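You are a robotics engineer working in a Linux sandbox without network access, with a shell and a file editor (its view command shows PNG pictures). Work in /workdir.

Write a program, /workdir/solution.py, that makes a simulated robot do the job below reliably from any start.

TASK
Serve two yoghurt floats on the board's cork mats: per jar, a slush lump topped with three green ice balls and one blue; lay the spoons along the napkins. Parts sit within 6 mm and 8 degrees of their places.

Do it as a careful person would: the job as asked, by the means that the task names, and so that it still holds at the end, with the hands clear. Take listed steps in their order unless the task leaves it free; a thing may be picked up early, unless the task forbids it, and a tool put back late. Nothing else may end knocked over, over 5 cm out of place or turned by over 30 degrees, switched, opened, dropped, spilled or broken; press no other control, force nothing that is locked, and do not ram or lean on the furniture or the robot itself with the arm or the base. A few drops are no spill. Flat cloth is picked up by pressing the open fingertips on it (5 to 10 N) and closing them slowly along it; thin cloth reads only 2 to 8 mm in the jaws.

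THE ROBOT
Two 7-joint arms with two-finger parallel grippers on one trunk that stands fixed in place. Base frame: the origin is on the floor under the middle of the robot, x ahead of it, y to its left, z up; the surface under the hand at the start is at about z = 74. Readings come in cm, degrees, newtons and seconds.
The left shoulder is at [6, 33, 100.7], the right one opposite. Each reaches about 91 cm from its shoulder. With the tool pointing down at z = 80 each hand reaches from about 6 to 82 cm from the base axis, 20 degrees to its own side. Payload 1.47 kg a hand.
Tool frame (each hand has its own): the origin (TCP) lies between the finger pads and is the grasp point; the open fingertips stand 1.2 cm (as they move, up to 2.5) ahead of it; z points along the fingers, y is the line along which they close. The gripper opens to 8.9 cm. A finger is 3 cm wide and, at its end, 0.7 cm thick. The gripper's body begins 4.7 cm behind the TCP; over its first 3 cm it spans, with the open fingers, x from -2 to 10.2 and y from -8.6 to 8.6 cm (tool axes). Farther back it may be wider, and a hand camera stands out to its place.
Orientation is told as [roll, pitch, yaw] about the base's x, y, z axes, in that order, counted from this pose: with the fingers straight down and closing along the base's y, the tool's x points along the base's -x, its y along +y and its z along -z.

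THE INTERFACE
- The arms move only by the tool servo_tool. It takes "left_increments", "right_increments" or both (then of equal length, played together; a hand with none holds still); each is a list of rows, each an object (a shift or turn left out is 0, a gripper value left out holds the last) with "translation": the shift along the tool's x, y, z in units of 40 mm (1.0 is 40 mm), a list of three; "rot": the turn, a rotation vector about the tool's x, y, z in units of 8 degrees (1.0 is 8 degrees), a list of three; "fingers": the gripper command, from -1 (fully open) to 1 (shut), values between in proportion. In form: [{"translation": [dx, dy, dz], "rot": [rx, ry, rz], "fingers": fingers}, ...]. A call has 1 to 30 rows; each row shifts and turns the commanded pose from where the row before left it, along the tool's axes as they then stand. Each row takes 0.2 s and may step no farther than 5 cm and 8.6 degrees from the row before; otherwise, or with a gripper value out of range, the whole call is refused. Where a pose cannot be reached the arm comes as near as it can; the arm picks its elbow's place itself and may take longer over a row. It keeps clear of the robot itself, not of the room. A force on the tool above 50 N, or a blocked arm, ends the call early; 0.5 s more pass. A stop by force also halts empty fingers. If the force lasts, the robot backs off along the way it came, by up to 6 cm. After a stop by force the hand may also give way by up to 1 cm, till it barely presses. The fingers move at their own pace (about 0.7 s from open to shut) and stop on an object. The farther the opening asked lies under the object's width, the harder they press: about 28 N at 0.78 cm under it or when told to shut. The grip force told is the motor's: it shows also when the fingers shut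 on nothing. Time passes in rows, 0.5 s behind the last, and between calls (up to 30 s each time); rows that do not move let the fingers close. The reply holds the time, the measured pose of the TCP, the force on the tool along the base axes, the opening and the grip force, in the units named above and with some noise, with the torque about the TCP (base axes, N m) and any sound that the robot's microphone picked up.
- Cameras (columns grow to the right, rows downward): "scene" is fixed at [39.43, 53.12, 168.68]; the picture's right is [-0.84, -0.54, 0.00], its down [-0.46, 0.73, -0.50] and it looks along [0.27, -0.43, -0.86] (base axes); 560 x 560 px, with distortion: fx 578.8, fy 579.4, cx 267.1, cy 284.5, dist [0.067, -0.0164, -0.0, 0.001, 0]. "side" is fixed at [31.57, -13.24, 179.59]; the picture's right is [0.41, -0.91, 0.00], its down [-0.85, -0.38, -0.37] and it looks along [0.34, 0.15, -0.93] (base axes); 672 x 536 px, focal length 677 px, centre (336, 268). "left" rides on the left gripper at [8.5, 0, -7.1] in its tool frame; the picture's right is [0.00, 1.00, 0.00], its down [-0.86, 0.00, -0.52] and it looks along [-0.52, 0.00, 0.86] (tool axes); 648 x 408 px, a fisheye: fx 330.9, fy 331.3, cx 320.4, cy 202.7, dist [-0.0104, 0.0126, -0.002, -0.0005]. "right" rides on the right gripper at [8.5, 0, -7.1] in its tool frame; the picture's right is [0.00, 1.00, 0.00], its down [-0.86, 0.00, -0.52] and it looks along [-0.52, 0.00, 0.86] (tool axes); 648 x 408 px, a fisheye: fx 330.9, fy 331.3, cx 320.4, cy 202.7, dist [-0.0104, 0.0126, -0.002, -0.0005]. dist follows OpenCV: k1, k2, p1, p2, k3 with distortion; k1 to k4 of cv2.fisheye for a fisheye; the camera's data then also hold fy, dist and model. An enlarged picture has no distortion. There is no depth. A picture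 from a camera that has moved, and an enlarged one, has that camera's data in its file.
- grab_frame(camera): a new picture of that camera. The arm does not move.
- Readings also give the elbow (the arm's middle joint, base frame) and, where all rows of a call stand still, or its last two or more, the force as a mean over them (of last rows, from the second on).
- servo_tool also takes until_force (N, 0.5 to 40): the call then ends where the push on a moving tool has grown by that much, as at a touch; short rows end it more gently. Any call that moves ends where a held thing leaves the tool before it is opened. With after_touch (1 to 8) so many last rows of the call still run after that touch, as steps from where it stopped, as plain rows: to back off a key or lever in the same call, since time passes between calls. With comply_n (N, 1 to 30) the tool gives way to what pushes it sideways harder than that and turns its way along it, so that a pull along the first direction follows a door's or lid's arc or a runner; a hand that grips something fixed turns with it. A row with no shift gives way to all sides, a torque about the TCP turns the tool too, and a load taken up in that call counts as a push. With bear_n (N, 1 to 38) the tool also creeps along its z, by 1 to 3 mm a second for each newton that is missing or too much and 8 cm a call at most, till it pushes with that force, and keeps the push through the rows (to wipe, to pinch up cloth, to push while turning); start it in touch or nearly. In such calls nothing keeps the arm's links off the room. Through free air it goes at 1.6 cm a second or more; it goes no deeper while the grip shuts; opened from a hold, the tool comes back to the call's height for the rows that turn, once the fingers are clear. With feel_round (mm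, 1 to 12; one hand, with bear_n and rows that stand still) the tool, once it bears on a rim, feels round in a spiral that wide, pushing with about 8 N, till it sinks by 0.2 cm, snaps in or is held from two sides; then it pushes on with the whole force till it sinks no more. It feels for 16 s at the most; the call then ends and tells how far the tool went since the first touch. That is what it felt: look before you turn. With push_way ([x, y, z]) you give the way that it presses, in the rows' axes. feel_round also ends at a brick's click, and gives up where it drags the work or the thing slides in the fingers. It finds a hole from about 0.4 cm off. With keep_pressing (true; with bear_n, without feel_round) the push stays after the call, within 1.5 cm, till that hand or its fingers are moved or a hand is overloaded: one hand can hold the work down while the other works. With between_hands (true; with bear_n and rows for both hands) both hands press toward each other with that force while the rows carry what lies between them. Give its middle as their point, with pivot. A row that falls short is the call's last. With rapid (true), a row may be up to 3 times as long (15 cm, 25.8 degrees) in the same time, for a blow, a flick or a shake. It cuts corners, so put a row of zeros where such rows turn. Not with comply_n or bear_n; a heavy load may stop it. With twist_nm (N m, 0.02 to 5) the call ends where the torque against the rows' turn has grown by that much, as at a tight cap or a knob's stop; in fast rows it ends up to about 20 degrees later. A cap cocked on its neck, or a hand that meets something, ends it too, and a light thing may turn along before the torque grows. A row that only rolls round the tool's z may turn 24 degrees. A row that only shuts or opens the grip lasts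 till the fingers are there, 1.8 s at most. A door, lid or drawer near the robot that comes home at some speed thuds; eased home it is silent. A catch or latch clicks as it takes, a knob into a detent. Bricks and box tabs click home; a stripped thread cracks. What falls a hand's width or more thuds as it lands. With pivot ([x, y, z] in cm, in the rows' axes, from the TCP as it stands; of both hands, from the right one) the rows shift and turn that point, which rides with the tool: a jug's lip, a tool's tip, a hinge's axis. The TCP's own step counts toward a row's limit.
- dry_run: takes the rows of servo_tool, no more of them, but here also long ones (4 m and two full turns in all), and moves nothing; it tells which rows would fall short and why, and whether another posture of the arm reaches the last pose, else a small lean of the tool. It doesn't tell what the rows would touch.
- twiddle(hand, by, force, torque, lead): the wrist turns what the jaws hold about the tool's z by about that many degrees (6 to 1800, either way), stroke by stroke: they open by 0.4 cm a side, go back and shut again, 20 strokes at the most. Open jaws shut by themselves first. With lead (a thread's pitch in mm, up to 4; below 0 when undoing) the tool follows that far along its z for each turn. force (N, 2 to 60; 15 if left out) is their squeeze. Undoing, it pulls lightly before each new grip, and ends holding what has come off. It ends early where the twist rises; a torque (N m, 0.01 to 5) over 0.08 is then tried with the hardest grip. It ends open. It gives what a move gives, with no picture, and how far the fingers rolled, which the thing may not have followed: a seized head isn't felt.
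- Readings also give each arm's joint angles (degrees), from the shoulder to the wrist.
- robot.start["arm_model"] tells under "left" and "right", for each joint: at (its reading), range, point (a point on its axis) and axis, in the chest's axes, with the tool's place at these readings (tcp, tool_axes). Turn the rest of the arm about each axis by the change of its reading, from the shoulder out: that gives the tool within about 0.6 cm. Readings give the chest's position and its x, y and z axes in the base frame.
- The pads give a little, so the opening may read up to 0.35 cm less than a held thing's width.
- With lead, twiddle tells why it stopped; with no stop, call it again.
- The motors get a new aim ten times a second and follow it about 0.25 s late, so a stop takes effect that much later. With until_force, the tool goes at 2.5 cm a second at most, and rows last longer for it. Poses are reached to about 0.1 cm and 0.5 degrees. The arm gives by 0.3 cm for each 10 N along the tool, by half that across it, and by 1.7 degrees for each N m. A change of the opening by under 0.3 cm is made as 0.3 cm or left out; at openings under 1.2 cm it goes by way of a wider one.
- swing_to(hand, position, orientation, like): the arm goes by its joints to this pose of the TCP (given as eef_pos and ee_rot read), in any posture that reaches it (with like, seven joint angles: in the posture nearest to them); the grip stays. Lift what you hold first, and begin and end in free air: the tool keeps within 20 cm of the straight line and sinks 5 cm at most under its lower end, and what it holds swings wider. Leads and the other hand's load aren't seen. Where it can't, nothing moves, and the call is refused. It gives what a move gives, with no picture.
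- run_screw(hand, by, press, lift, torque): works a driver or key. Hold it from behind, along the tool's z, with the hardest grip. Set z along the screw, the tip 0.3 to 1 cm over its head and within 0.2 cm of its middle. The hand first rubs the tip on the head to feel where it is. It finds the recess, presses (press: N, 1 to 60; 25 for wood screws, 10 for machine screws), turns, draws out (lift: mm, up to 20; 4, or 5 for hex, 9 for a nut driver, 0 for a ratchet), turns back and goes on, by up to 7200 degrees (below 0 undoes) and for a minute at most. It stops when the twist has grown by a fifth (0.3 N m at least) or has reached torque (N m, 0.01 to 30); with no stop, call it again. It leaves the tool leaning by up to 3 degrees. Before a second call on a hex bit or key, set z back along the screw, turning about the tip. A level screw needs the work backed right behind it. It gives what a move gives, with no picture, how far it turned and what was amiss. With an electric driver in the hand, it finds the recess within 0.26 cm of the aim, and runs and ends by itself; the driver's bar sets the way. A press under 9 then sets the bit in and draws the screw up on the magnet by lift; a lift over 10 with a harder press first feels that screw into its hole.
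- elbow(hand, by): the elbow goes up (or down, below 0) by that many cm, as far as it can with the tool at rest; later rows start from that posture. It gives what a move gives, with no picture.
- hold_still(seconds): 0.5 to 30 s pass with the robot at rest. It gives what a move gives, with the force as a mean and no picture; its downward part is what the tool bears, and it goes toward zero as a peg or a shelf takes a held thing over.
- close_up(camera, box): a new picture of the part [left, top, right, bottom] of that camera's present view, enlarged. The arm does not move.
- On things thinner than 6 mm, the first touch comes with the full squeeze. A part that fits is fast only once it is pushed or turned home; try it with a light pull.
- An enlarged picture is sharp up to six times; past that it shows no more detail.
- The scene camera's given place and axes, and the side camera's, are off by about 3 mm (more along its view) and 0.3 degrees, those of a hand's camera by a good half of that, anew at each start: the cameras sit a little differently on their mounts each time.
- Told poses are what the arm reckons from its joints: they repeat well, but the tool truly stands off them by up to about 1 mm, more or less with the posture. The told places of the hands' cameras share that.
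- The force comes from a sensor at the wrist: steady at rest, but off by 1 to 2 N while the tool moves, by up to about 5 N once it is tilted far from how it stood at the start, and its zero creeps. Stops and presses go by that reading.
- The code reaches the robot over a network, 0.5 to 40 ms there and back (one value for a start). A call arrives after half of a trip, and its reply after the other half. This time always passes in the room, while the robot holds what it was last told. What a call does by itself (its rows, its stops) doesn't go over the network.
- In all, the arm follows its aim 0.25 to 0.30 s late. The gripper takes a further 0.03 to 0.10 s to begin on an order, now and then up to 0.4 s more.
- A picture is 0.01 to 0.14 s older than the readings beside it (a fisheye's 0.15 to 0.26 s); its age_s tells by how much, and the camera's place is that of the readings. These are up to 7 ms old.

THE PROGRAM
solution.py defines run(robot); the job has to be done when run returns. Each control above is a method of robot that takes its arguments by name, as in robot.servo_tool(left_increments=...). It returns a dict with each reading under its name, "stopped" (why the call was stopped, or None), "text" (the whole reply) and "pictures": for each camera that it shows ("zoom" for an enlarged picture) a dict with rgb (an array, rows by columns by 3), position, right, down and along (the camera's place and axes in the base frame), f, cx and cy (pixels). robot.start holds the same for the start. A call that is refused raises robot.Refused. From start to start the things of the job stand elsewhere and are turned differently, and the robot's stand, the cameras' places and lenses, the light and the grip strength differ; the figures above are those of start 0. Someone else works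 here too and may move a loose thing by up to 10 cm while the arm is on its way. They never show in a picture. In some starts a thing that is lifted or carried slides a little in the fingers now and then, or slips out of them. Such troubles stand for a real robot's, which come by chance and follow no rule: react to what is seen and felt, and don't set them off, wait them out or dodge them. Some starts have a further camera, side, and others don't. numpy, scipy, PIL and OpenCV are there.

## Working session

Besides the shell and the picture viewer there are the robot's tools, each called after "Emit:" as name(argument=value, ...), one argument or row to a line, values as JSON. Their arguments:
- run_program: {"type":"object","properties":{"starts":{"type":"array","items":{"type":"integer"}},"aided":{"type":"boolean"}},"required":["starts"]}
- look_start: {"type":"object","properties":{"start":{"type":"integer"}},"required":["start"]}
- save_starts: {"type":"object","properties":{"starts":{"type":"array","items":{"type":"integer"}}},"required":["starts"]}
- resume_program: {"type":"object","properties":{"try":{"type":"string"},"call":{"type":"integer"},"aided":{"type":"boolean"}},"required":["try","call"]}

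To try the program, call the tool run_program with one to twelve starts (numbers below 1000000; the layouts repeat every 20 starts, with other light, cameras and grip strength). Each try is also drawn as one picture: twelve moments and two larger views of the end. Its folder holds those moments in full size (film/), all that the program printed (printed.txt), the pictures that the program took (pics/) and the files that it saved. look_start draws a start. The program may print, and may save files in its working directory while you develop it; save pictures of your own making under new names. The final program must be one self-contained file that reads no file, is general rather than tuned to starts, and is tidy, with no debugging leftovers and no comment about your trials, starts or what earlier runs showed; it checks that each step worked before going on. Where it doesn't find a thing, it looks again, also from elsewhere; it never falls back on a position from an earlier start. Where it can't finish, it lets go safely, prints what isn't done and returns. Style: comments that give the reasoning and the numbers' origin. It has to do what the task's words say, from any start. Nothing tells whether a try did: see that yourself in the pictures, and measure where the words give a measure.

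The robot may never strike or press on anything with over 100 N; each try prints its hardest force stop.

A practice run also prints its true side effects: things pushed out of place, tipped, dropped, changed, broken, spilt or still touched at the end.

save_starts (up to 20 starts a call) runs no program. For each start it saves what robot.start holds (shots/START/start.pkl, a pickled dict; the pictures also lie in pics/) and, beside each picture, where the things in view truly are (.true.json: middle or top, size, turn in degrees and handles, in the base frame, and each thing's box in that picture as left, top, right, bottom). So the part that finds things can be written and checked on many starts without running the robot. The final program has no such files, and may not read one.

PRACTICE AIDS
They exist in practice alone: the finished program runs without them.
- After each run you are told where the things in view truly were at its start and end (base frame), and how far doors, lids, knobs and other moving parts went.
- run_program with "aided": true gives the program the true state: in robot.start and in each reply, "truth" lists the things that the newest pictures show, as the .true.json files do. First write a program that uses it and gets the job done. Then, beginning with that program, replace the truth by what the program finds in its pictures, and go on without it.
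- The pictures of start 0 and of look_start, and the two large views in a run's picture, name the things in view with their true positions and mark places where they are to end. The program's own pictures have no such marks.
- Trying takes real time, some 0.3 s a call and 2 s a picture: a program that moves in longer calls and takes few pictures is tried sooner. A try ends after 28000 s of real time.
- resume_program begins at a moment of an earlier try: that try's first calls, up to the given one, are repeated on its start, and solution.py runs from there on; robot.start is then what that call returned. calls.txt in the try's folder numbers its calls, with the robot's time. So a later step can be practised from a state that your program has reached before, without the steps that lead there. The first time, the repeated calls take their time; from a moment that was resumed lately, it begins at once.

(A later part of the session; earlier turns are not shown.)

View /workdir/m_scene0.png

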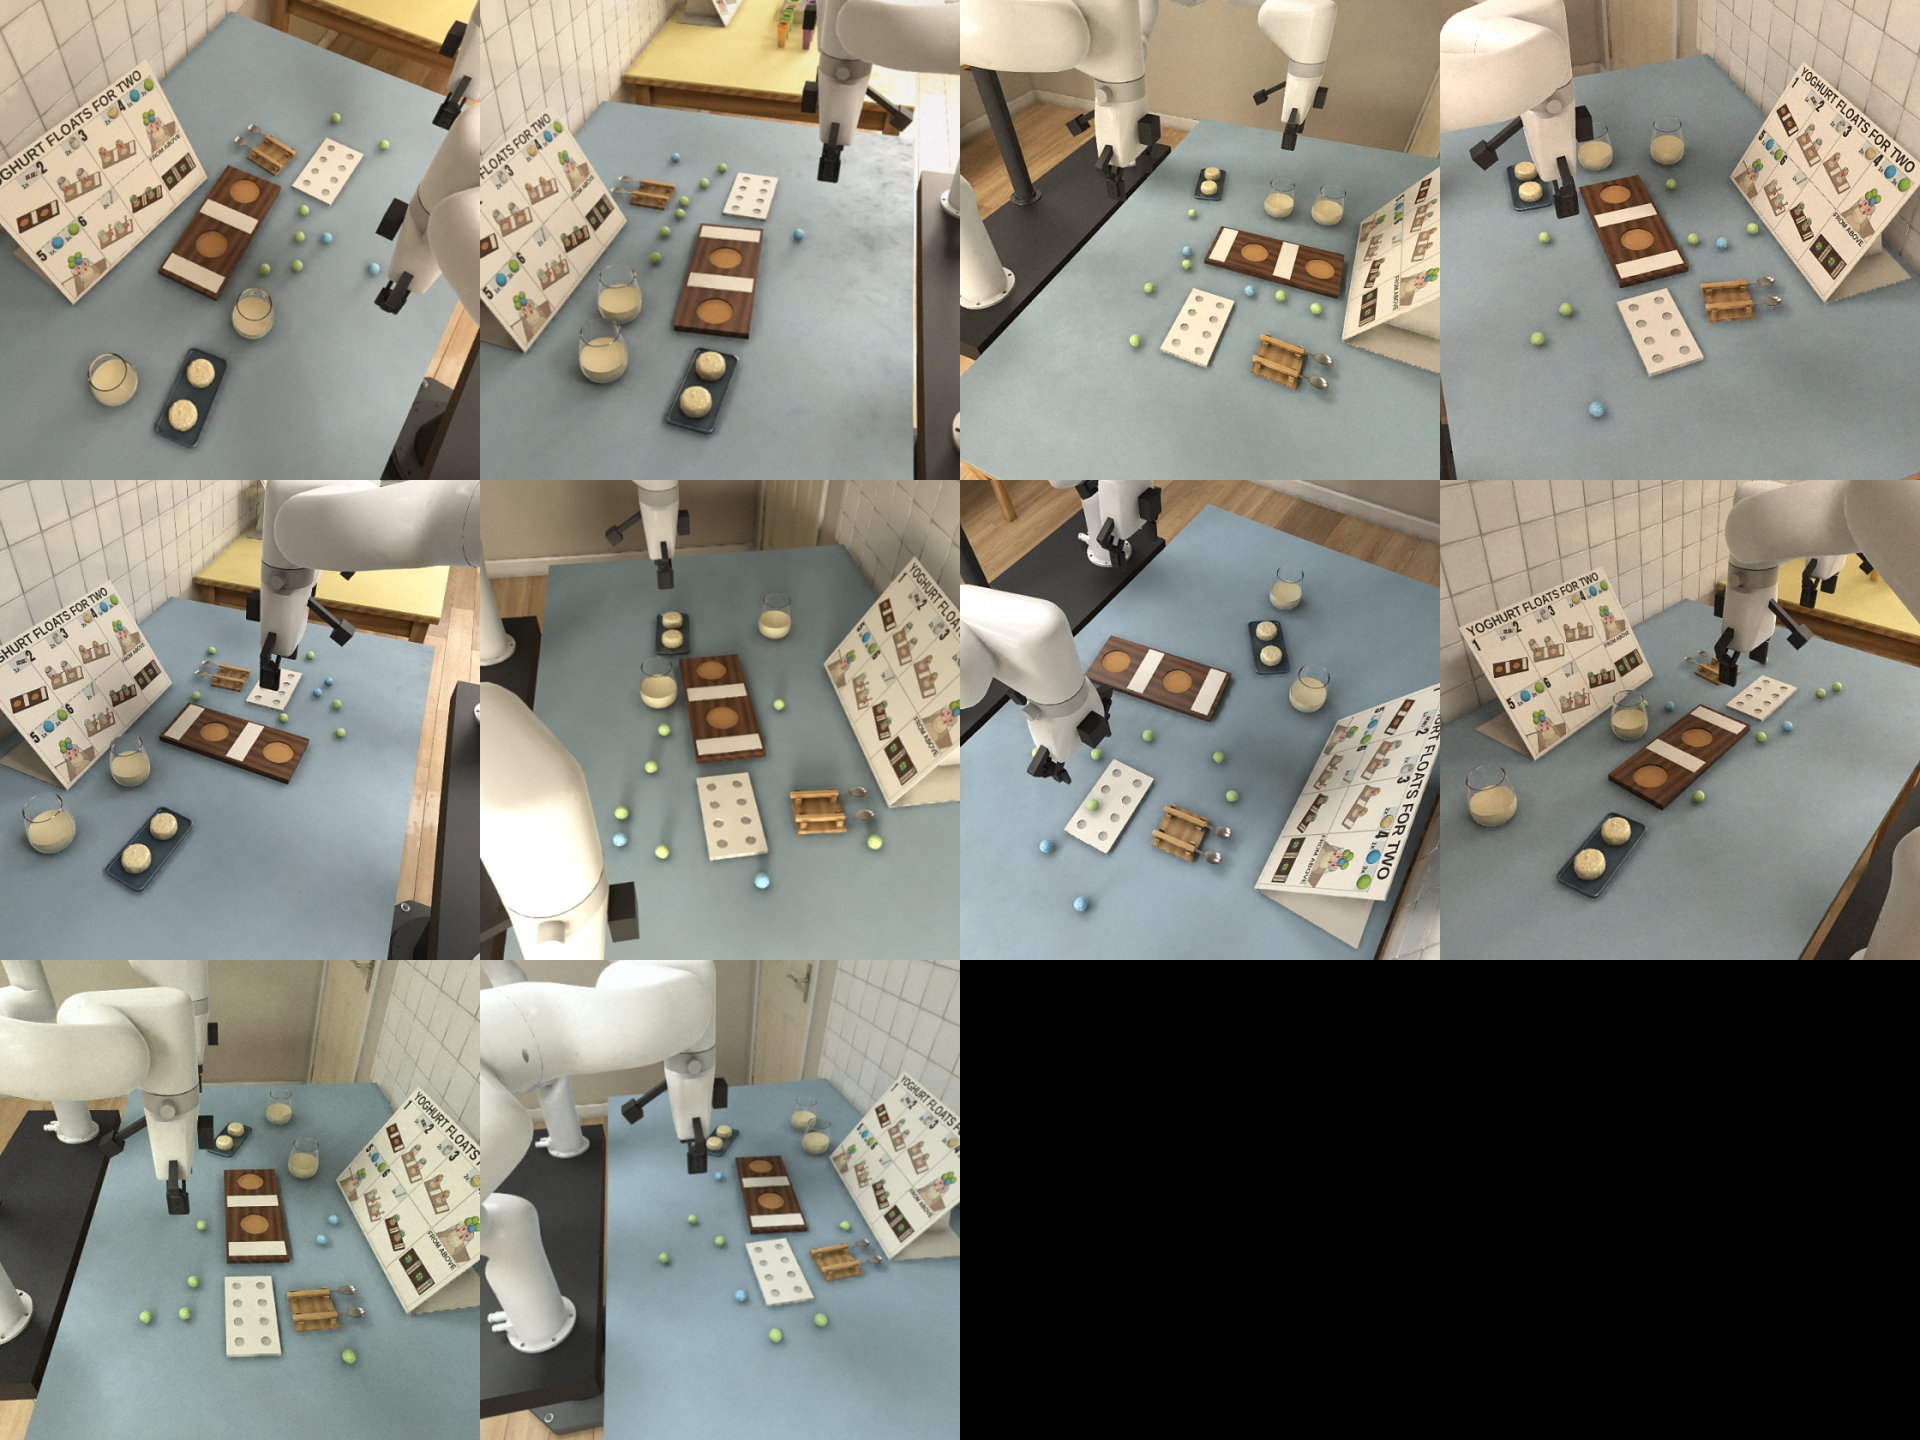

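View /workdir/m_scene1.png

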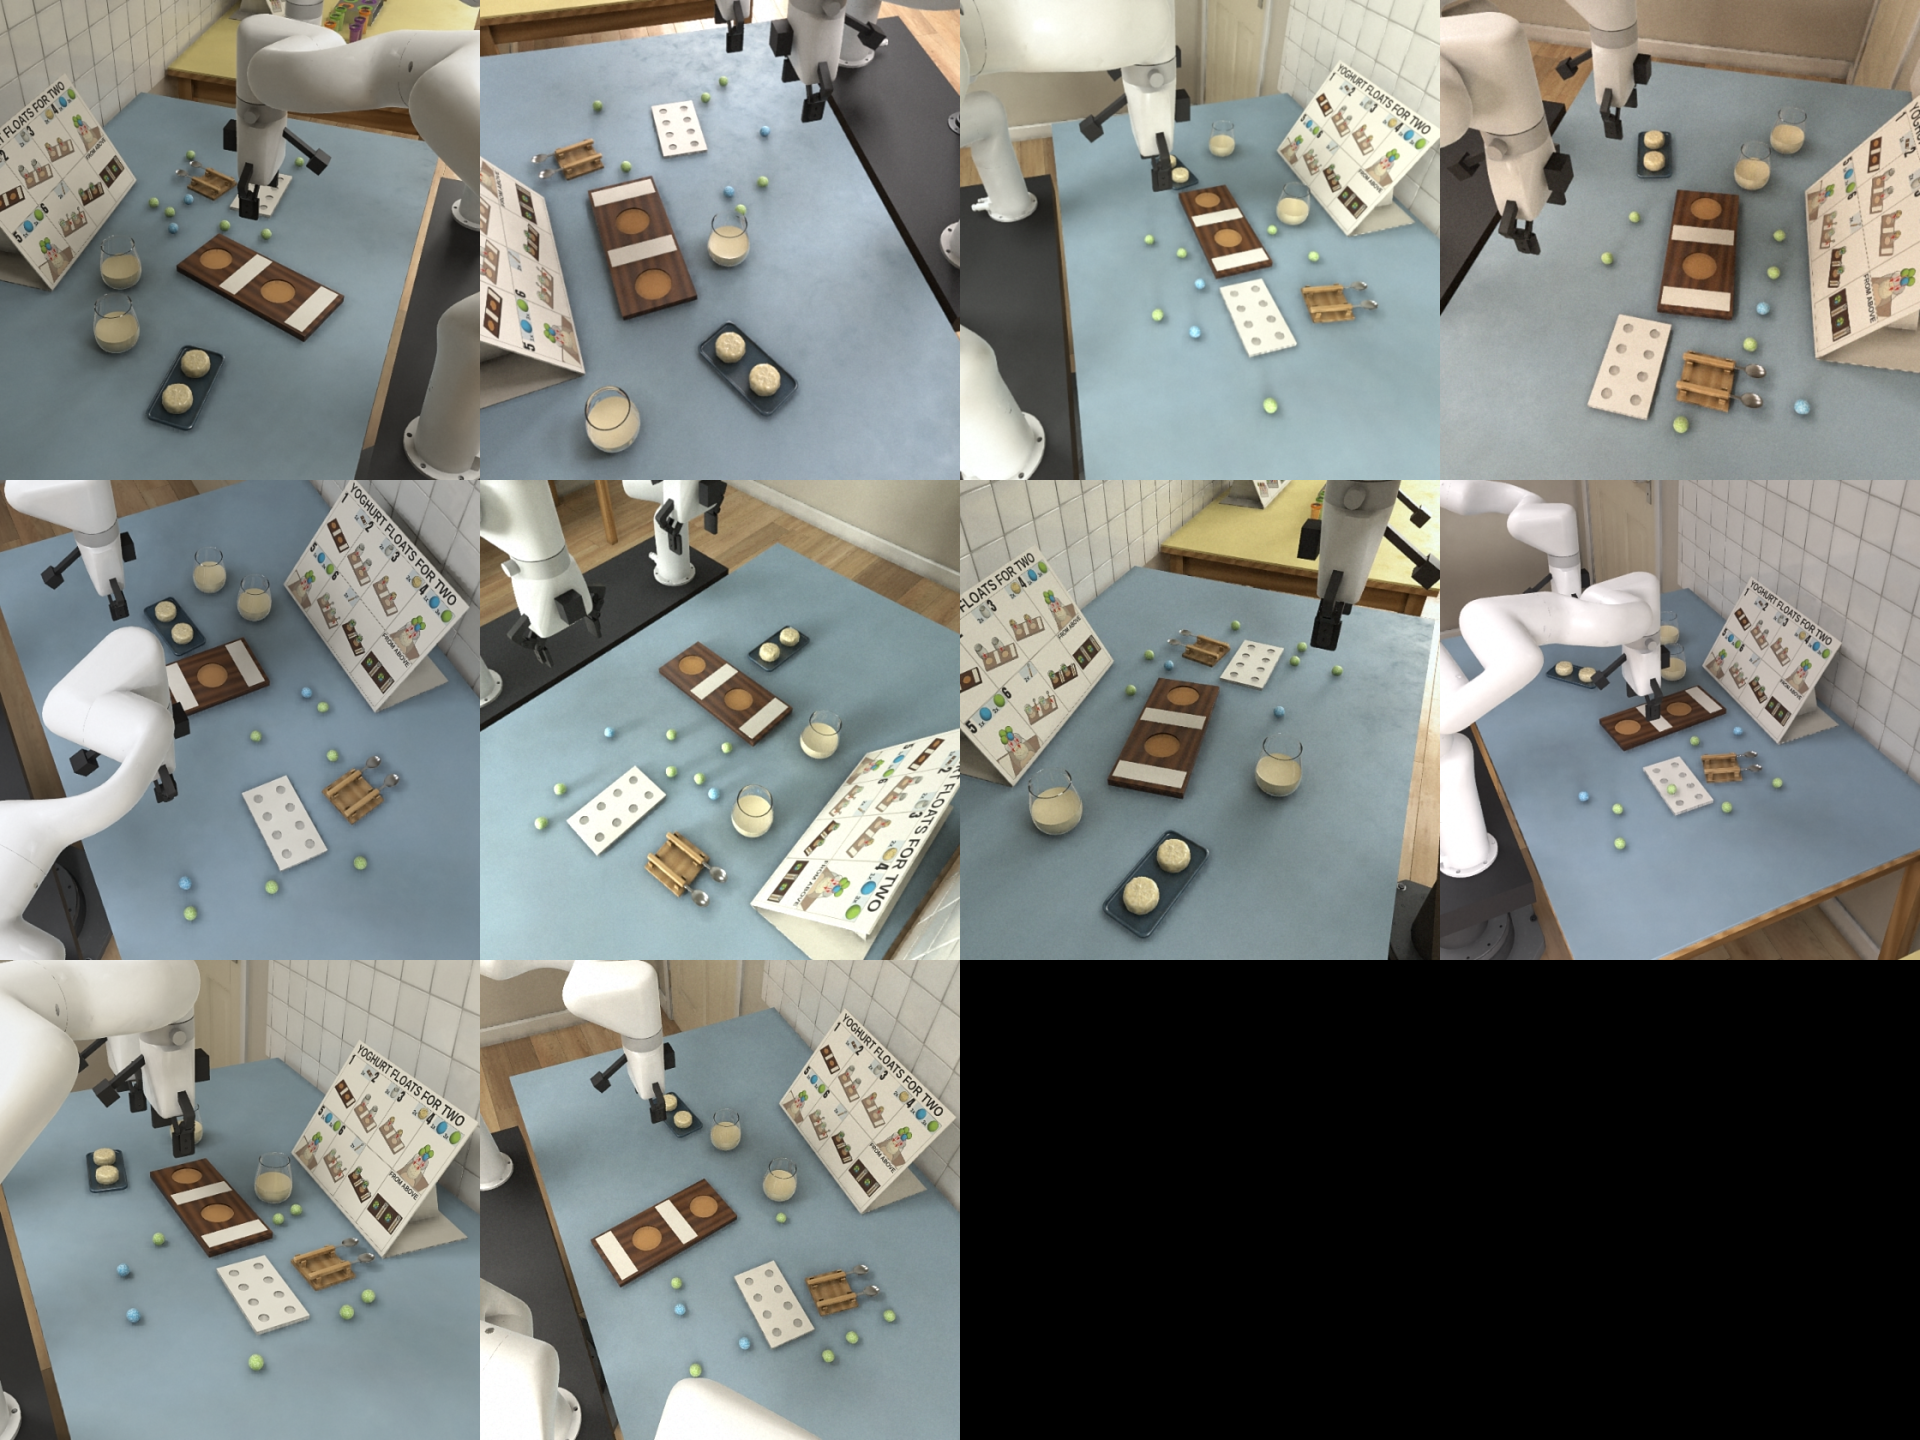

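```bash
cd /workdir; cat > solution.py <<'E'
def run(robot):
    print(list(robot.start.keys()))
    print(robot.start.get("truth"))
    robot.close_up(camera="side", box=[215,0,505,225])
    robot.close_up(camera="side", box=[385,40,495,150])
    robot.close_up(camera="side", box=[375,115,475,215])
    robot.close_up(camera="side", box=[215,45,325,155])
    robot.close_up(camera="side", box=[275,75,395,185])
    robot.close_up(camera="side", box=[270,0,420,120])
    robot.close_up(camera="side", box=[235,180,455,330])
    robot.close_up(camera="side", box=[445,235,555,345])
    robot.close_up(camera="side", box=[70,130,260,340])
    robot.close_up(camera="scene", box=[80,390,190,500])
    robot.close_up(camera="scene", box=[255,130,365,240])
E
```

```text
(no output)
```

Emit:
run_program(
  starts=[0],
  aided=true,
)

```text
start 0: the program ran to its end; ended at 0 s after 11 calls; force stops 0; side effects: none; picture: runs/002_start0/film.png
truly, at the start (base frame, cm): serving board middle [72.7, 3.4, 74.9], turned 95.0 degrees; glass jar middle [70.4, 43.0, 78.6], turned -114.0 degrees; slush lump middle [56.8, 40.8, 75.7], turned -79.0 degrees; float spoon middle [76.9, -18.6, 76.1], turned -97.0 degrees; green ice ball middle [54.2, 3.0, 75.2], turned 37.0 degrees; green ice ball middle [52.5, -37.7, 75.2], turned 174.0 degrees; green ice ball middle [57.3, -3.5, 75.2], turned 18.0 degrees; blue ice ball middle [52.1, -6.5, 75.2], turned -139.0 degrees; glass jar middle [55.7, 18.6, 78.6], turned -150.0 degrees; slush lump middle [58.3, 33.0, 75.7], turned -79.0 degrees; float spoon middle [76.2, -23.8, 76.1], turned -97.0 degrees; green ice ball middle [59.5, 7.4, 75.2], turned 148.0 degrees; green ice ball middle [59.8, -10.2, 75.2],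 turned 175.0 degrees; green ice ball middle [66.6, -39.6, 75.2], turned -160.0 degrees; blue ice ball middle [40.4, -5.1, 75.2], turned -157.0 degrees; ice ball mould middle [60.5, -24.0, 74.4], turned -90.0 degrees
truly, at the end (base frame, cm): serving board middle [72.7, 3.4, 74.9], turned 95.0 degrees; glass jar middle [70.4, 43.0, 78.6], turned -114.0 degrees; slush lump middle [56.8, 40.8, 75.7], turned -79.0 degrees; float spoon middle [76.9, -18.6, 76.1], turned -97.0 degrees; green ice ball middle [54.2, 3.0, 75.2], turned 37.0 degrees; green ice ball middle [52.5, -37.7, 75.2], turned 174.0 degrees; green ice ball middle [57.3, -3.5, 75.2], turned 18.0 degrees; blue ice ball middle [52.1, -6.5, 75.2], turned -139.0 degrees; glass jar middle [55.7, 18.6, 78.6], turned -150.0 degrees; slush lump middle [58.3, 33.0, 75.7], turned -79.0 degrees; float spoon middle [76.2, -23.8, 76.1], turned -97.0 degrees; green ice ball middle [59.5, 7.4, 75.2], turned 148.0 degrees; green ice ball middle [59.8, -10.2, 75.2], turned 175.0 degrees; green ice ball middle [66.6, -39.6, 75.2], turned -160.0 degrees; blue ice ball middle [40.4, -5.1, 75.2], turned -157.0 degrees; ice ball mould middle [60.5, -24.0, 74.4], turned -90.0 degrees
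left_ee_rot', 'left_contact_force', 'left_torque', 'left_finger_gap', 'left_grip_force', 'left_joint angles', 'left_elbow', 'right_eef_pos', 'right_ee_rot', 'right_contact_force', 'right_torque', 'right_finger_gap', 'right_grip_force', 'right_joint angles', 'right_elbow', 'chest position', 'chest axes', 'truth', 'pictures', 'arm_model']
[{'name': 'serving board', 'centre': [72.7, 3.4, 74.9], 'size': [32.0, 14.0, 1.7], 'yaw': 95.0, 'tilt': 0, 'foot_top_z': [74.0, 75.7]}, {'name': 'glass jar', 'centre': [70.4, 43.0, 78.6], 'size': [8.1, 8.1, 9.2], 'yaw': -114.0, 'tilt': 0, 'foot_top_z': [74.0, 83.2]}, {'name': 'slush lump', 'centre': [56.8, 40.8, 75.7], 'size': [5.0, 4.9, 2.6], 'yaw': -79.0, 'tilt': 0, 'foot_top_z': [74.4, 77.0]}, {'name': 'float spoon', 'centre': [76.9, -18.6, 76.1], 'size': [2.5, 14.2, 1.0], 'yaw': -97.0, 'tilt': 0, 'foot_top_z': [75.6, 76.6]}, {'name': 'green ice ball', 'centre': [54.2, 3.0, 75.2], 'size': [2.4, 2.4, 2.4], 'yaw': 37.0, 'tilt': 0, 'foot_top_z': [74.0, 76.4]}, {'name': 'green ice ball', 'centre': [52.5, -37.7, 75.2], 'size': [2.4, 2.4, 2.4], 'yaw': 174.0, 'tilt': 0, 'foot_top_z': [74.0, 76.4]}, {'name': 'green ice ball', 'centre': [57.3, -3.5, 75.2], 'size': [2.4, 2.4, 2.4], 'yaw': 18.0, 'tilt': 0, 'foot_top_z': [74.0, 76.4]}, {'name': 'blue ice ball', 'centre': [52.1, -6.5, 75.2], 'size': [2.4, 2.4, 2.4], 'yaw': -139.0, 'tilt': 0, 'foot_top_z': [74.0, 76.4]}, {'name': 'glass jar', 'centre': [55.7, 18.6, 78.6], 'size': [8.1, 8.1, 9.2], 'yaw': -150.0, 'tilt': 0, 'foot_top_z': [74.0, 83.2]}, {'name': 'slush lump', 'centre': [58.3, 33.0, 75.7], 'size': [5.0, 4.9, 2.6], 'yaw': -79.0, 'tilt': 0, 'foot_top_z': [74.4, 77.0]}, {'name': 'float spoon', 'centre': [76.2, -23.8, 76.1], 'size': [2.5, 14.2, 1.0], 'yaw': -97.0, 'tilt': 0, 'foot_top_z': [75.6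, 76.6]}, {'name': 'green ice ball', 'centre': [59.5, 7.4, 75.2], 'size': [2.4, 2.4, 2.4], 'yaw': 148.0, 'tilt': 0, 'foot_top_z': [74.0, 76.4]}, {'name': 'green ice ball', 'centre': [59.8, -10.2, 75.2], 'size': [2.4, 2.4, 2.4], 'yaw': 175.0, 'tilt': 0, 'foot_top_z': [74.0, 76.4]}, {'name': 'green ice ball', 'centre': [66.6, -39.6, 75.2], 'size': [2.4, 2.4, 2.4], 'yaw': -160.0, 'tilt': 0, 'foot_top_z': [74.0, 76.4]}, {'name': 'blue ice ball', 'centre': [40.4, -5.1, 75.2], 'size': [2.4, 2.4, 2.4], 'yaw': -157.0, 'tilt': 0, 'foot_top_z': [74.0, 76.4]}, {'name': 'ice ball mould', 'centre': [60.5, -24.0, 74.4], 'size': [17.6, 10.0, 0.9], 'yaw': -90.0, 'tilt': 0, 'foot_top_z': [74.0, 74.9]}]
```

```bash
cd /workdir; ls -R runs/002_start0; cat runs/002_start0/calls.txt; cat runs/002_start0/pics/001*.json
```

```text
runs/002_start0:
calls.txt
film
film.png
pics
printed.txt
solution.py

runs/002_start0/film:
00_0s.png
01_0s.png
02_0s.png
03_0s.png
04_0s.png
05_0s.png
06_0s.png
07_0s.png
08_0s.png
09_0s.png
10_0s.png
11_0s.png

runs/002_start0/pics:
000_left.json
000_left.png
000_right.json
000_right.png
000_scene.json
000_scene.png
000_side.json
000_side.png
001_zoom.json
001_zoom.png
002_zoom.json
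002_zoom.png
003_zoom.json
003_zoom.png
004_zoom.json
004_zoom.png
005_zoom.json
005_zoom.png
006_zoom.json
006_zoom.png
007_zoom.json
007_zoom.png
008_zoom.json
008_zoom.png
009_zoom.json
009_zoom.png
010_zoom.json
010_zoom.png
011_zoom.json
011_zoom.png
1 0.0 s close_up
2 0.1 s close_up
3 0.1 s close_up
4 0.1 s close_up
5 0.1 s close_up
6 0.2 s close_up
7 0.2 s close_up
8 0.2 s close_up
9 0.2 s close_up
10 0.3 s close_up
11 0.3 s close_up
{"position": [31.57, -13.24, 179.59], "right": [0.4064, -0.9137, 0.0], "down": [-0.8489, -0.3775, -0.3699], "along": [0.338, 0.1503, -0.9291], "f": 1568.6, "cx": 280.4, "cy": 621.0, "age_s": 0.142}
```

View /workdir/runs/002_start0/film.png

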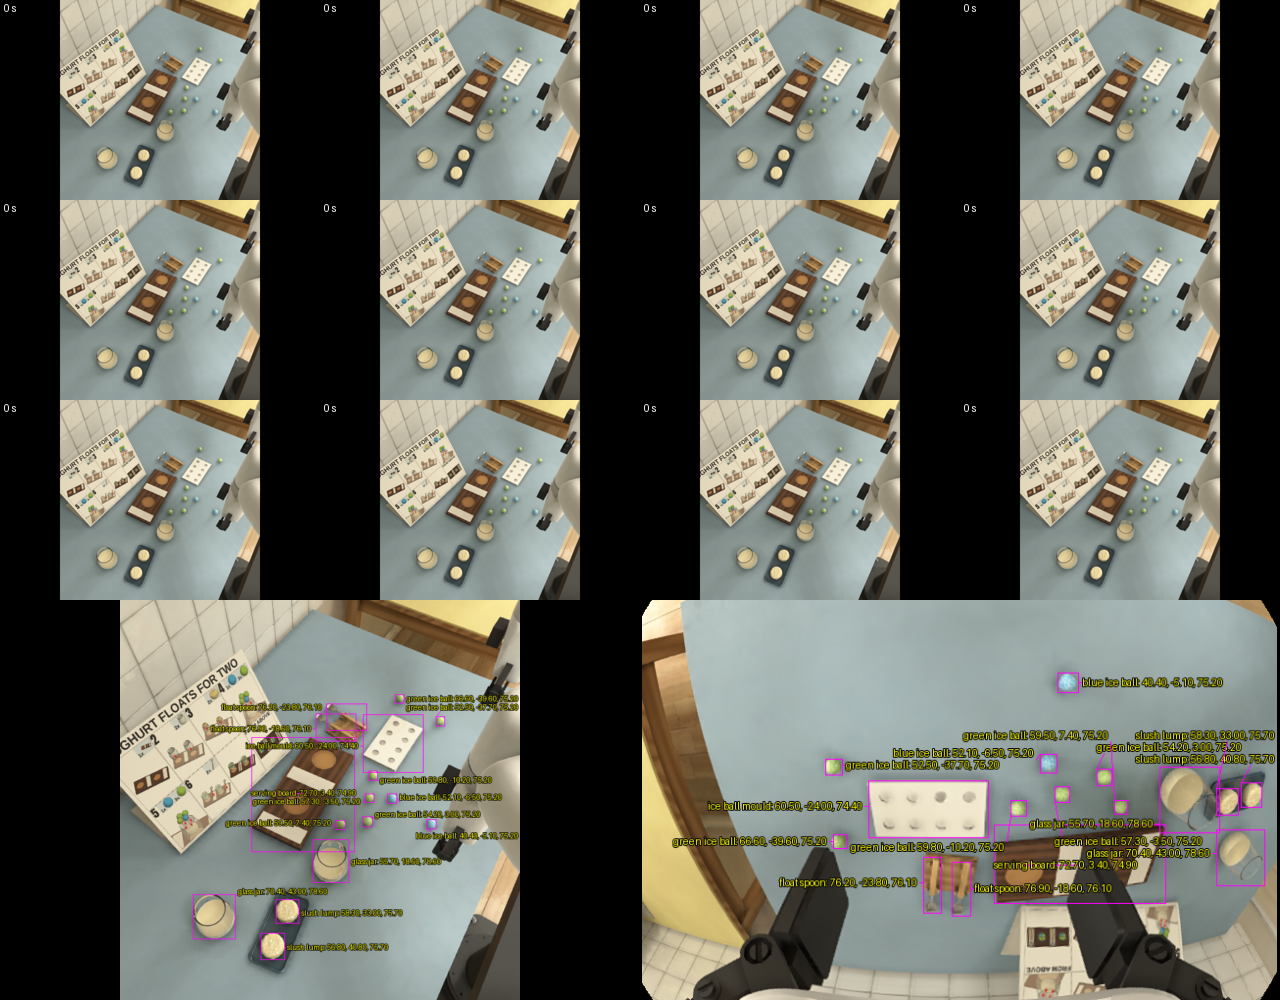

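View /workdir/runs/002_start0/pics/001_zoom.png

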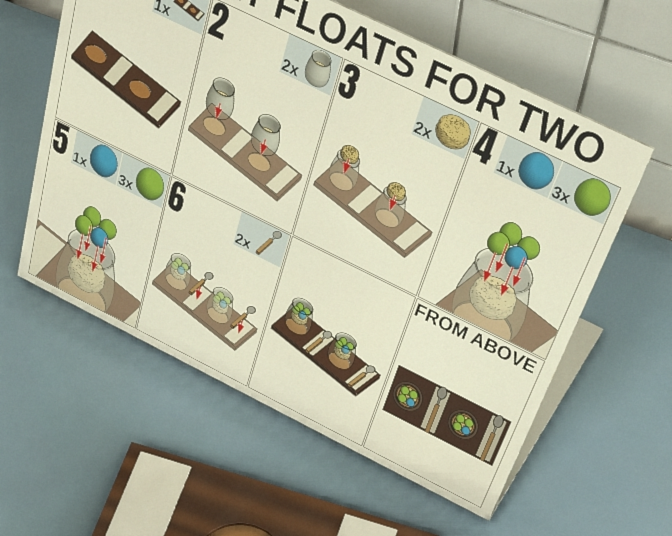

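```bash
cd /workdir; cat > mont.py <<'E'
import sys,cv2,numpy as np
def mont(files,out,cols=3,w=640):
    ims=[]
    for f in files:
        im=cv2.imread(f) if isinstance(f,str) else f
        im=cv2.resize(im,(w,int(im.shape[0]*w/im.shape[1])),interpolation=cv2.INTER_AREA if im.shape[1]>w else cv2.INTER_CUBIC)
        if isinstance(f,str): cv2.putText(im,f.split('/')[-1],(3,14),0,0.5,(0,0,255),1)
        ims.append(im)
    h=max(i.shape[0] for i in ims)
    ims=[np.vstack([i,np.zeros((h-i.shape[0],w,3),np.uint8)]) for i in ims]
    while len(ims)%cols: ims.append(ims[0]*0)
    cv2.imwrite(out,np.vstack([np.hstack(ims[i:i+cols]) for i in range(0,len(ims),cols)]))
if __name__=='__main__':
    mont(sys.argv[4:],sys.argv[1],int(sys.argv[2]),int(sys.argv[3]))
E
python3 mont.py m.png 2 672 runs/002_start0/pics/00[2-5]_zoom.png; python3 mont.py m2.png 3 600 runs/002_start0/pics/00[6-9]_zoom.png runs/002_start0/pics/01[01]_zoom.png
```

```text
(no output)
```

View /workdir/m.png

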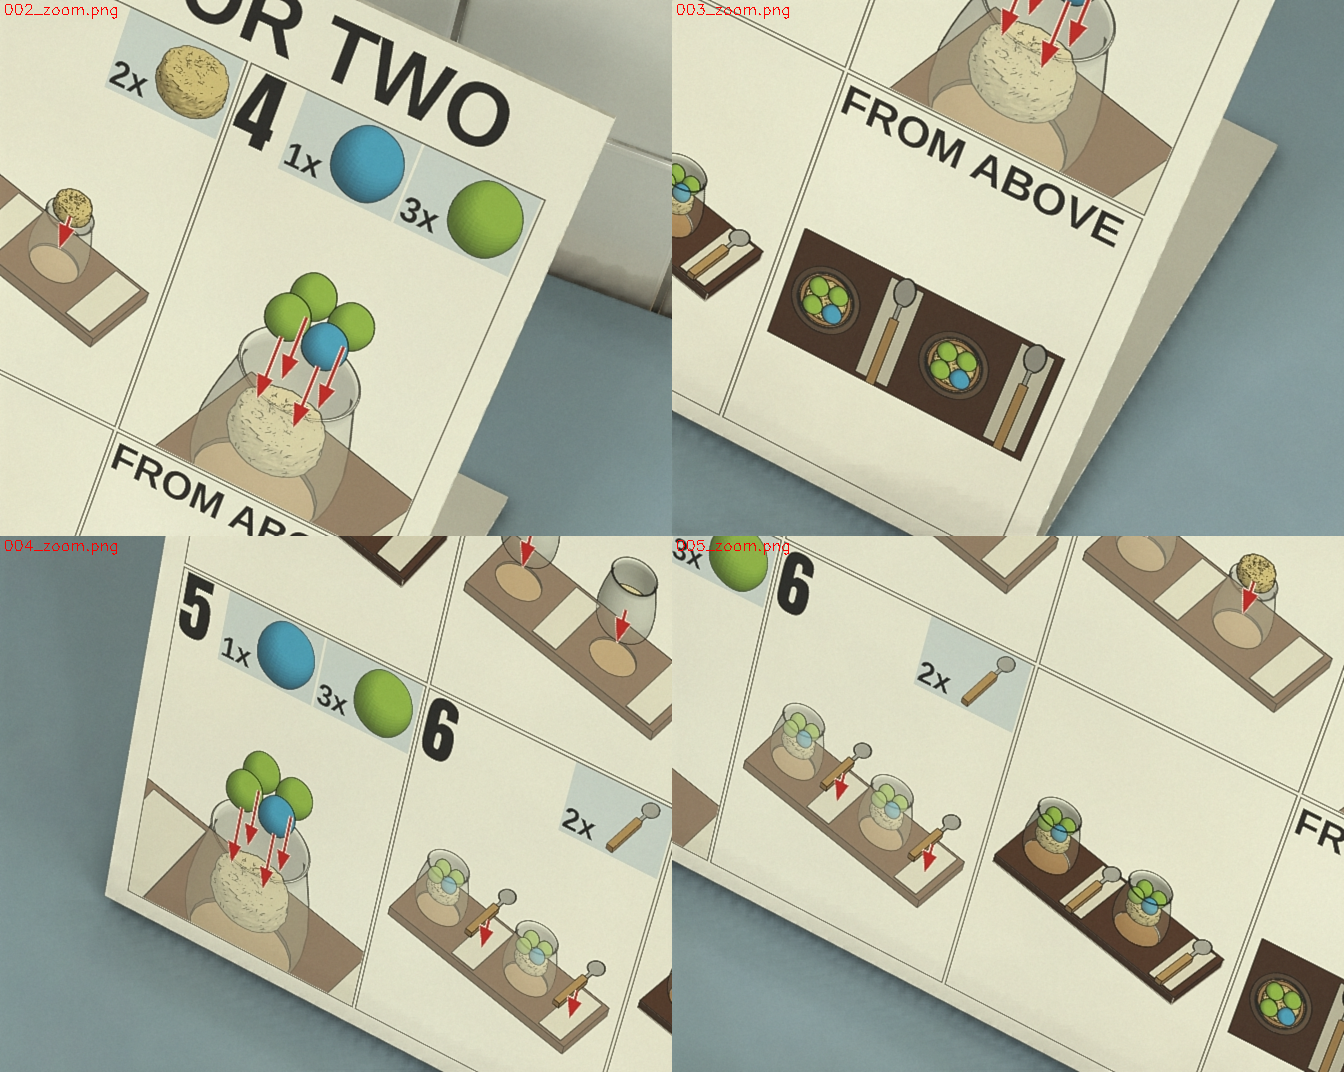

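View /workdir/m2.png

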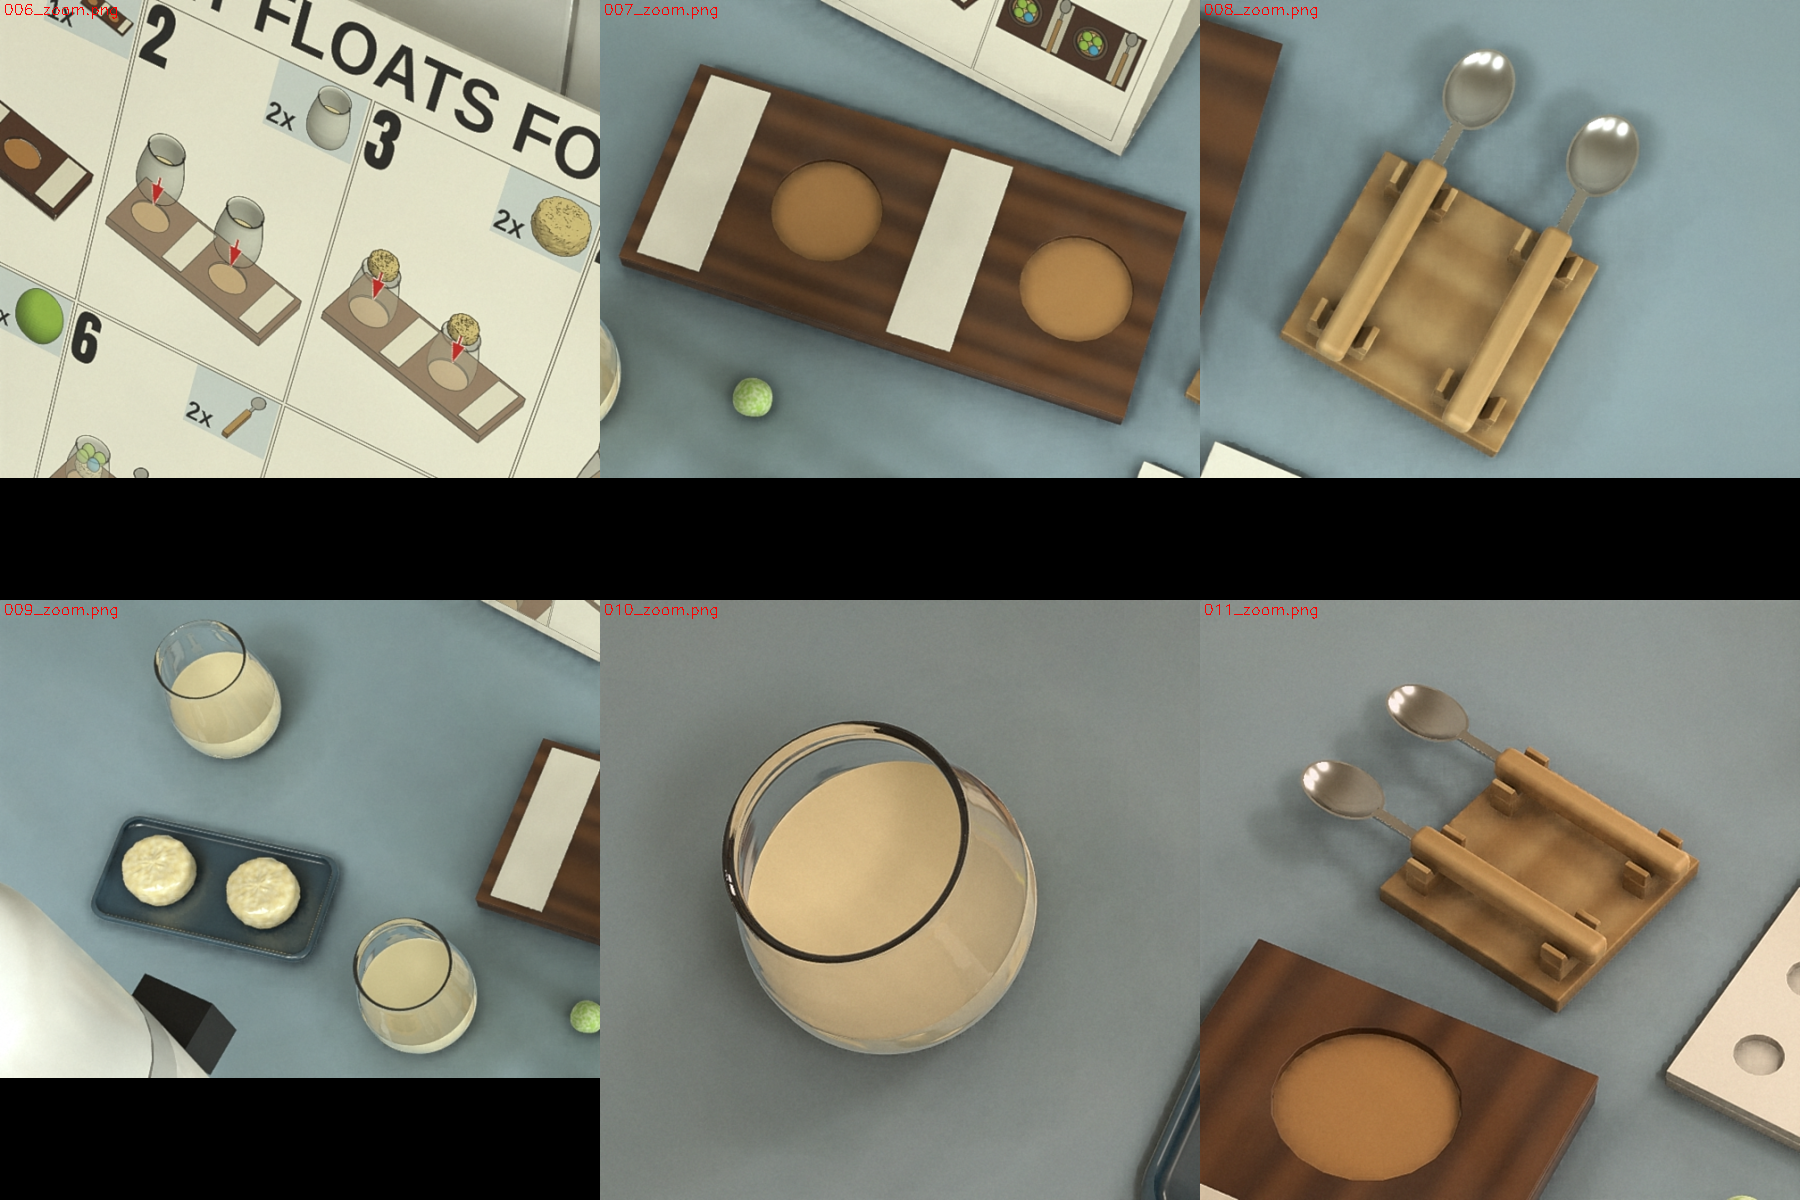

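```bash
cd /workdir; cat > rect1.py <<'E'
import cv2,numpy as np
im=cv2.imread('runs/002_start0/pics/003_zoom.png')
src=np.float32([[132.5,228],[393,358],[349.5,461],[95,331]])
S=45
dst=np.float32([[1,1],[33,1],[33,15],[1,15]])*S
H=cv2.getPerspectiveTransform(src,dst)
o=cv2.warpPerspective(im,H,(34*S,16*S),flags=cv2.INTER_CUBIC)
cv2.imwrite('m.png',o)
E
python3 rect1.py; sed -n 1,5p shots/0/pics/000_side.json; ls shots/*/pics/000_side.png
```

```text
{"position": [31.57, -13.24, 179.59], "right": [0.4064, -0.9137, 0.0], "down": [-0.8489, -0.3775, -0.3699], "along": [0.338, 0.1503, -0.9291], "f": 676.9, "cx": 336.0, "cy": 268.0, "age_s": 0.136}shots/0/pics/000_side.png
shots/1/pics/000_side.png
shots/10/pics/000_side.png
shots/11/pics/000_side.png
shots/12/pics/000_side.png
shots/13/pics/000_side.png
shots/14/pics/000_side.png
shots/15/pics/000_side.png
shots/16/pics/000_side.png
shots/17/pics/000_side.png
shots/18/pics/000_side.png
shots/19/pics/000_side.png
shots/2/pics/000_side.png
shots/3/pics/000_side.png
shots/4/pics/000_side.png
shots/5/pics/000_side.png
shots/6/pics/000_side.png
shots/7/pics/000_side.png
shots/8/pics/000_side.png
shots/9/pics/000_side.png
```

View /workdir/m.png

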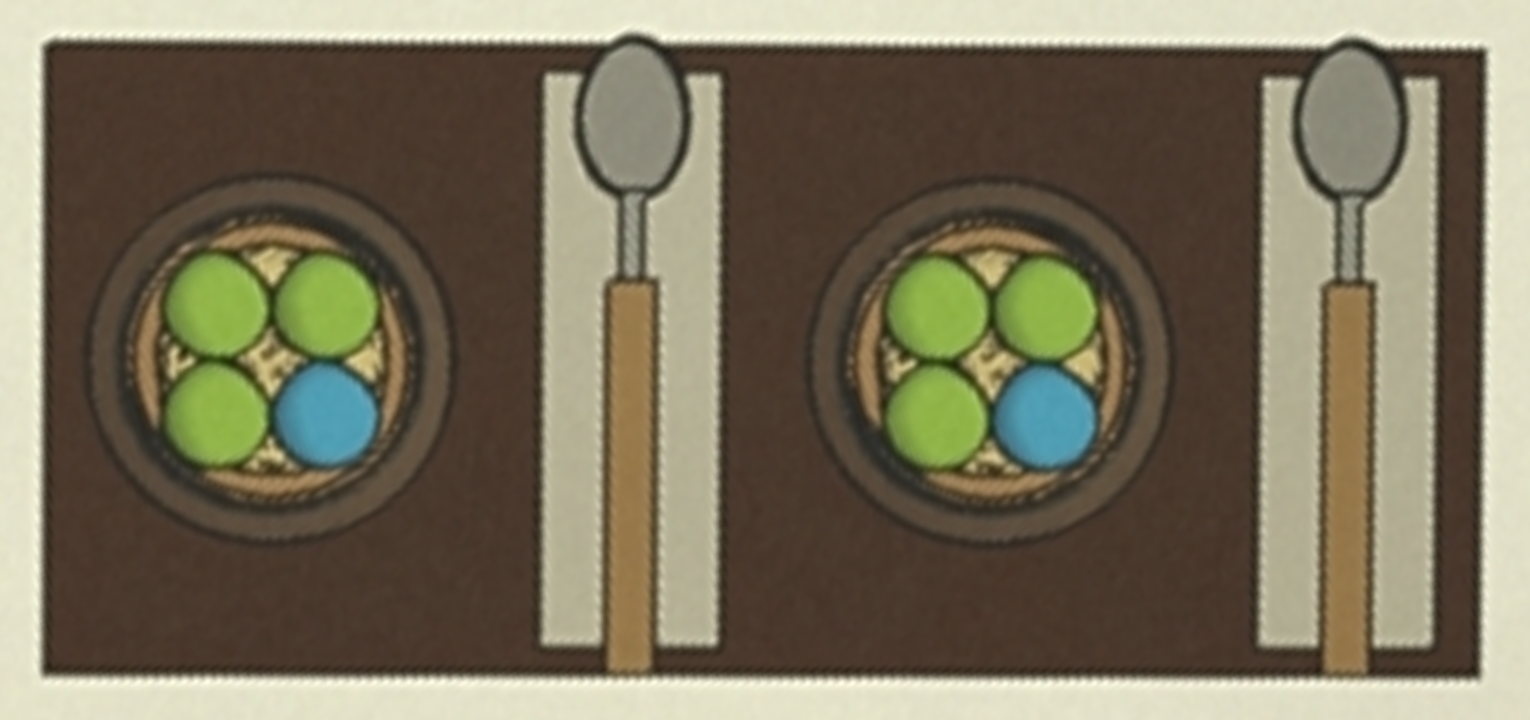

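```bash
mkdir -p /workdir/dev; cd /workdir; cat > dev/lib0.py <<'E'
import numpy as np, cv2, pickle
from scipy.spatial.transform import Rotation as Rot
R0 = np.diag([-1.0, 1.0, -1.0])
def rpy(r,p,y): return Rot.from_euler('xyz',[r,p,y],degrees=True).as_matrix()@R0
def to_rpy(R): return Rot.from_matrix(R@R0.T).as_euler('xyz',degrees=True)
class X:
    def __init__(s,robot):
        s.r=robot; s.last=robot.start; s.n=0
    def pose(s,h): return np.array(s.last[h+'_eef_pos'],float), rpy(*s.last[h+'_ee_rot'])
    def rows(s,p,R,p1,R1,step=4.0,turn=8.0,fingers=None):
        rv=Rot.from_matrix(R.T@R1).as_rotvec(degrees=True)
        n=max(1,int(np.ceil(max(np.linalg.norm(p1-p)/step,np.linalg.norm(rv)/turn))))
        out=[];d=(p1-p)/n;dR=Rot.from_rotvec(rv/n,degrees=True).as_matrix()
        for i in range(n):
            row={'translation':(R.T@d/4).tolist(),'rot':(rv/n/8).tolist()}
            if fingers is not None: row['fingers']=fingers
            out.append(row);R=R@dR
        return out
    def go(s,h,p1,R1=None,step=4.0,turn=8.0,fingers=None,**kw):
        p,R=s.pose(h)
        if R1 is None: R1=R
        rows=s.rows(p,R,np.array(p1,float),R1,step,turn,fingers)
        for i in range(0,len(rows),30):
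            s.last=s.r.servo_tool(**{h+'_increments':rows[i:i+30]},**kw)
            if s.last['stopped']: break
        s.show(h,p1)
        return s.last
    def show(s,h,p1=None):
        l=s.last
        print(h,'t',l['time_s'],'aim',None if p1 is None else np.round(p1,2),'at',l[h+'_eef_pos'],l[h+'_ee_rot'],'F',l[h+'_contact_force'],'gap',l[h+'_finger_gap'],l[h+'_grip_force'],l['stopped'] or '', list(l.get('pictures',{})))
    def grip(s,h,gap,n=1):
        f=float(np.clip(1-2*gap/8.9,-1,1))
        s.last=s.r.servo_tool(**{h+'_increments':[{'fingers':f}]*n}); print('grip',gap,end=' ');s.show(h)
    def pic(s,cam,name=None):
        d=s.r.grab_frame(camera=cam); p=d['pictures'][cam]
        return p
E
cat dev/lib0.py > solution.py; cat >> solution.py <<'E'
def run(robot):
    x=X(robot)
    p,R=x.pose('left')
    d=robot.dry_run(left_increments=x.rows(p,R,np.array([84,31,82.]),R,step=100))
    print({k:v for k,v in d.items()})
    d=robot.dry_run(left_increments=x.rows(p,R,np.array([60,31,82.]),rpy(0,0,-120),step=100,turn=200))
    print(d['text'])
    d=robot.dry_run(left_increments=x.rows(p,R,np.array([60,31,82.]),rpy(0,0,20),step=100,turn=200))
    print(d['text'])
    r=x.go('left',[55.7,18.6,95],rpy(0,0,0)); print(r['text']); print(r.keys())
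    x.pic('left')
    x.go('left',[61,18.6,90],rpy(0,0,0)); x.pic('left')
    x.go('left',[58.3,33,92],rpy(0,0,0))
    x.go('left',[58.3,33,82],rpy(0,0,0)); x.pic('left')
    x.go('left',[58.3,33,92],rpy(0,0,0))
    x.go('left',[43,18.6,92],rpy(0,-30,0))
    x.go('left',[45,18.6,80],rpy(0,-45,0)); x.pic('left')
    robot.close_up(camera='left',box=[200,80,440,300])
    x.go('left',[45,18.6,78],rpy(0,-30,0)); x.pic('left')
    robot.close_up(camera='left',box=[200,150,440,400])
    x.go('left',[40,18.6,95],rpy(0,0,0))
    x.go('right',[74,-21,86],rpy(0,0,0)); x.pic('right')
    robot.close_up(camera='right',box=[200,100,440,340])
    x.go('right',[45,-21,86],rpy(0,0,0))
    for g in (8.9,6,5,3.5,2.4,1,0):
        x.grip('right',g); x.pic('right')
E
```

```text
(no output)
```

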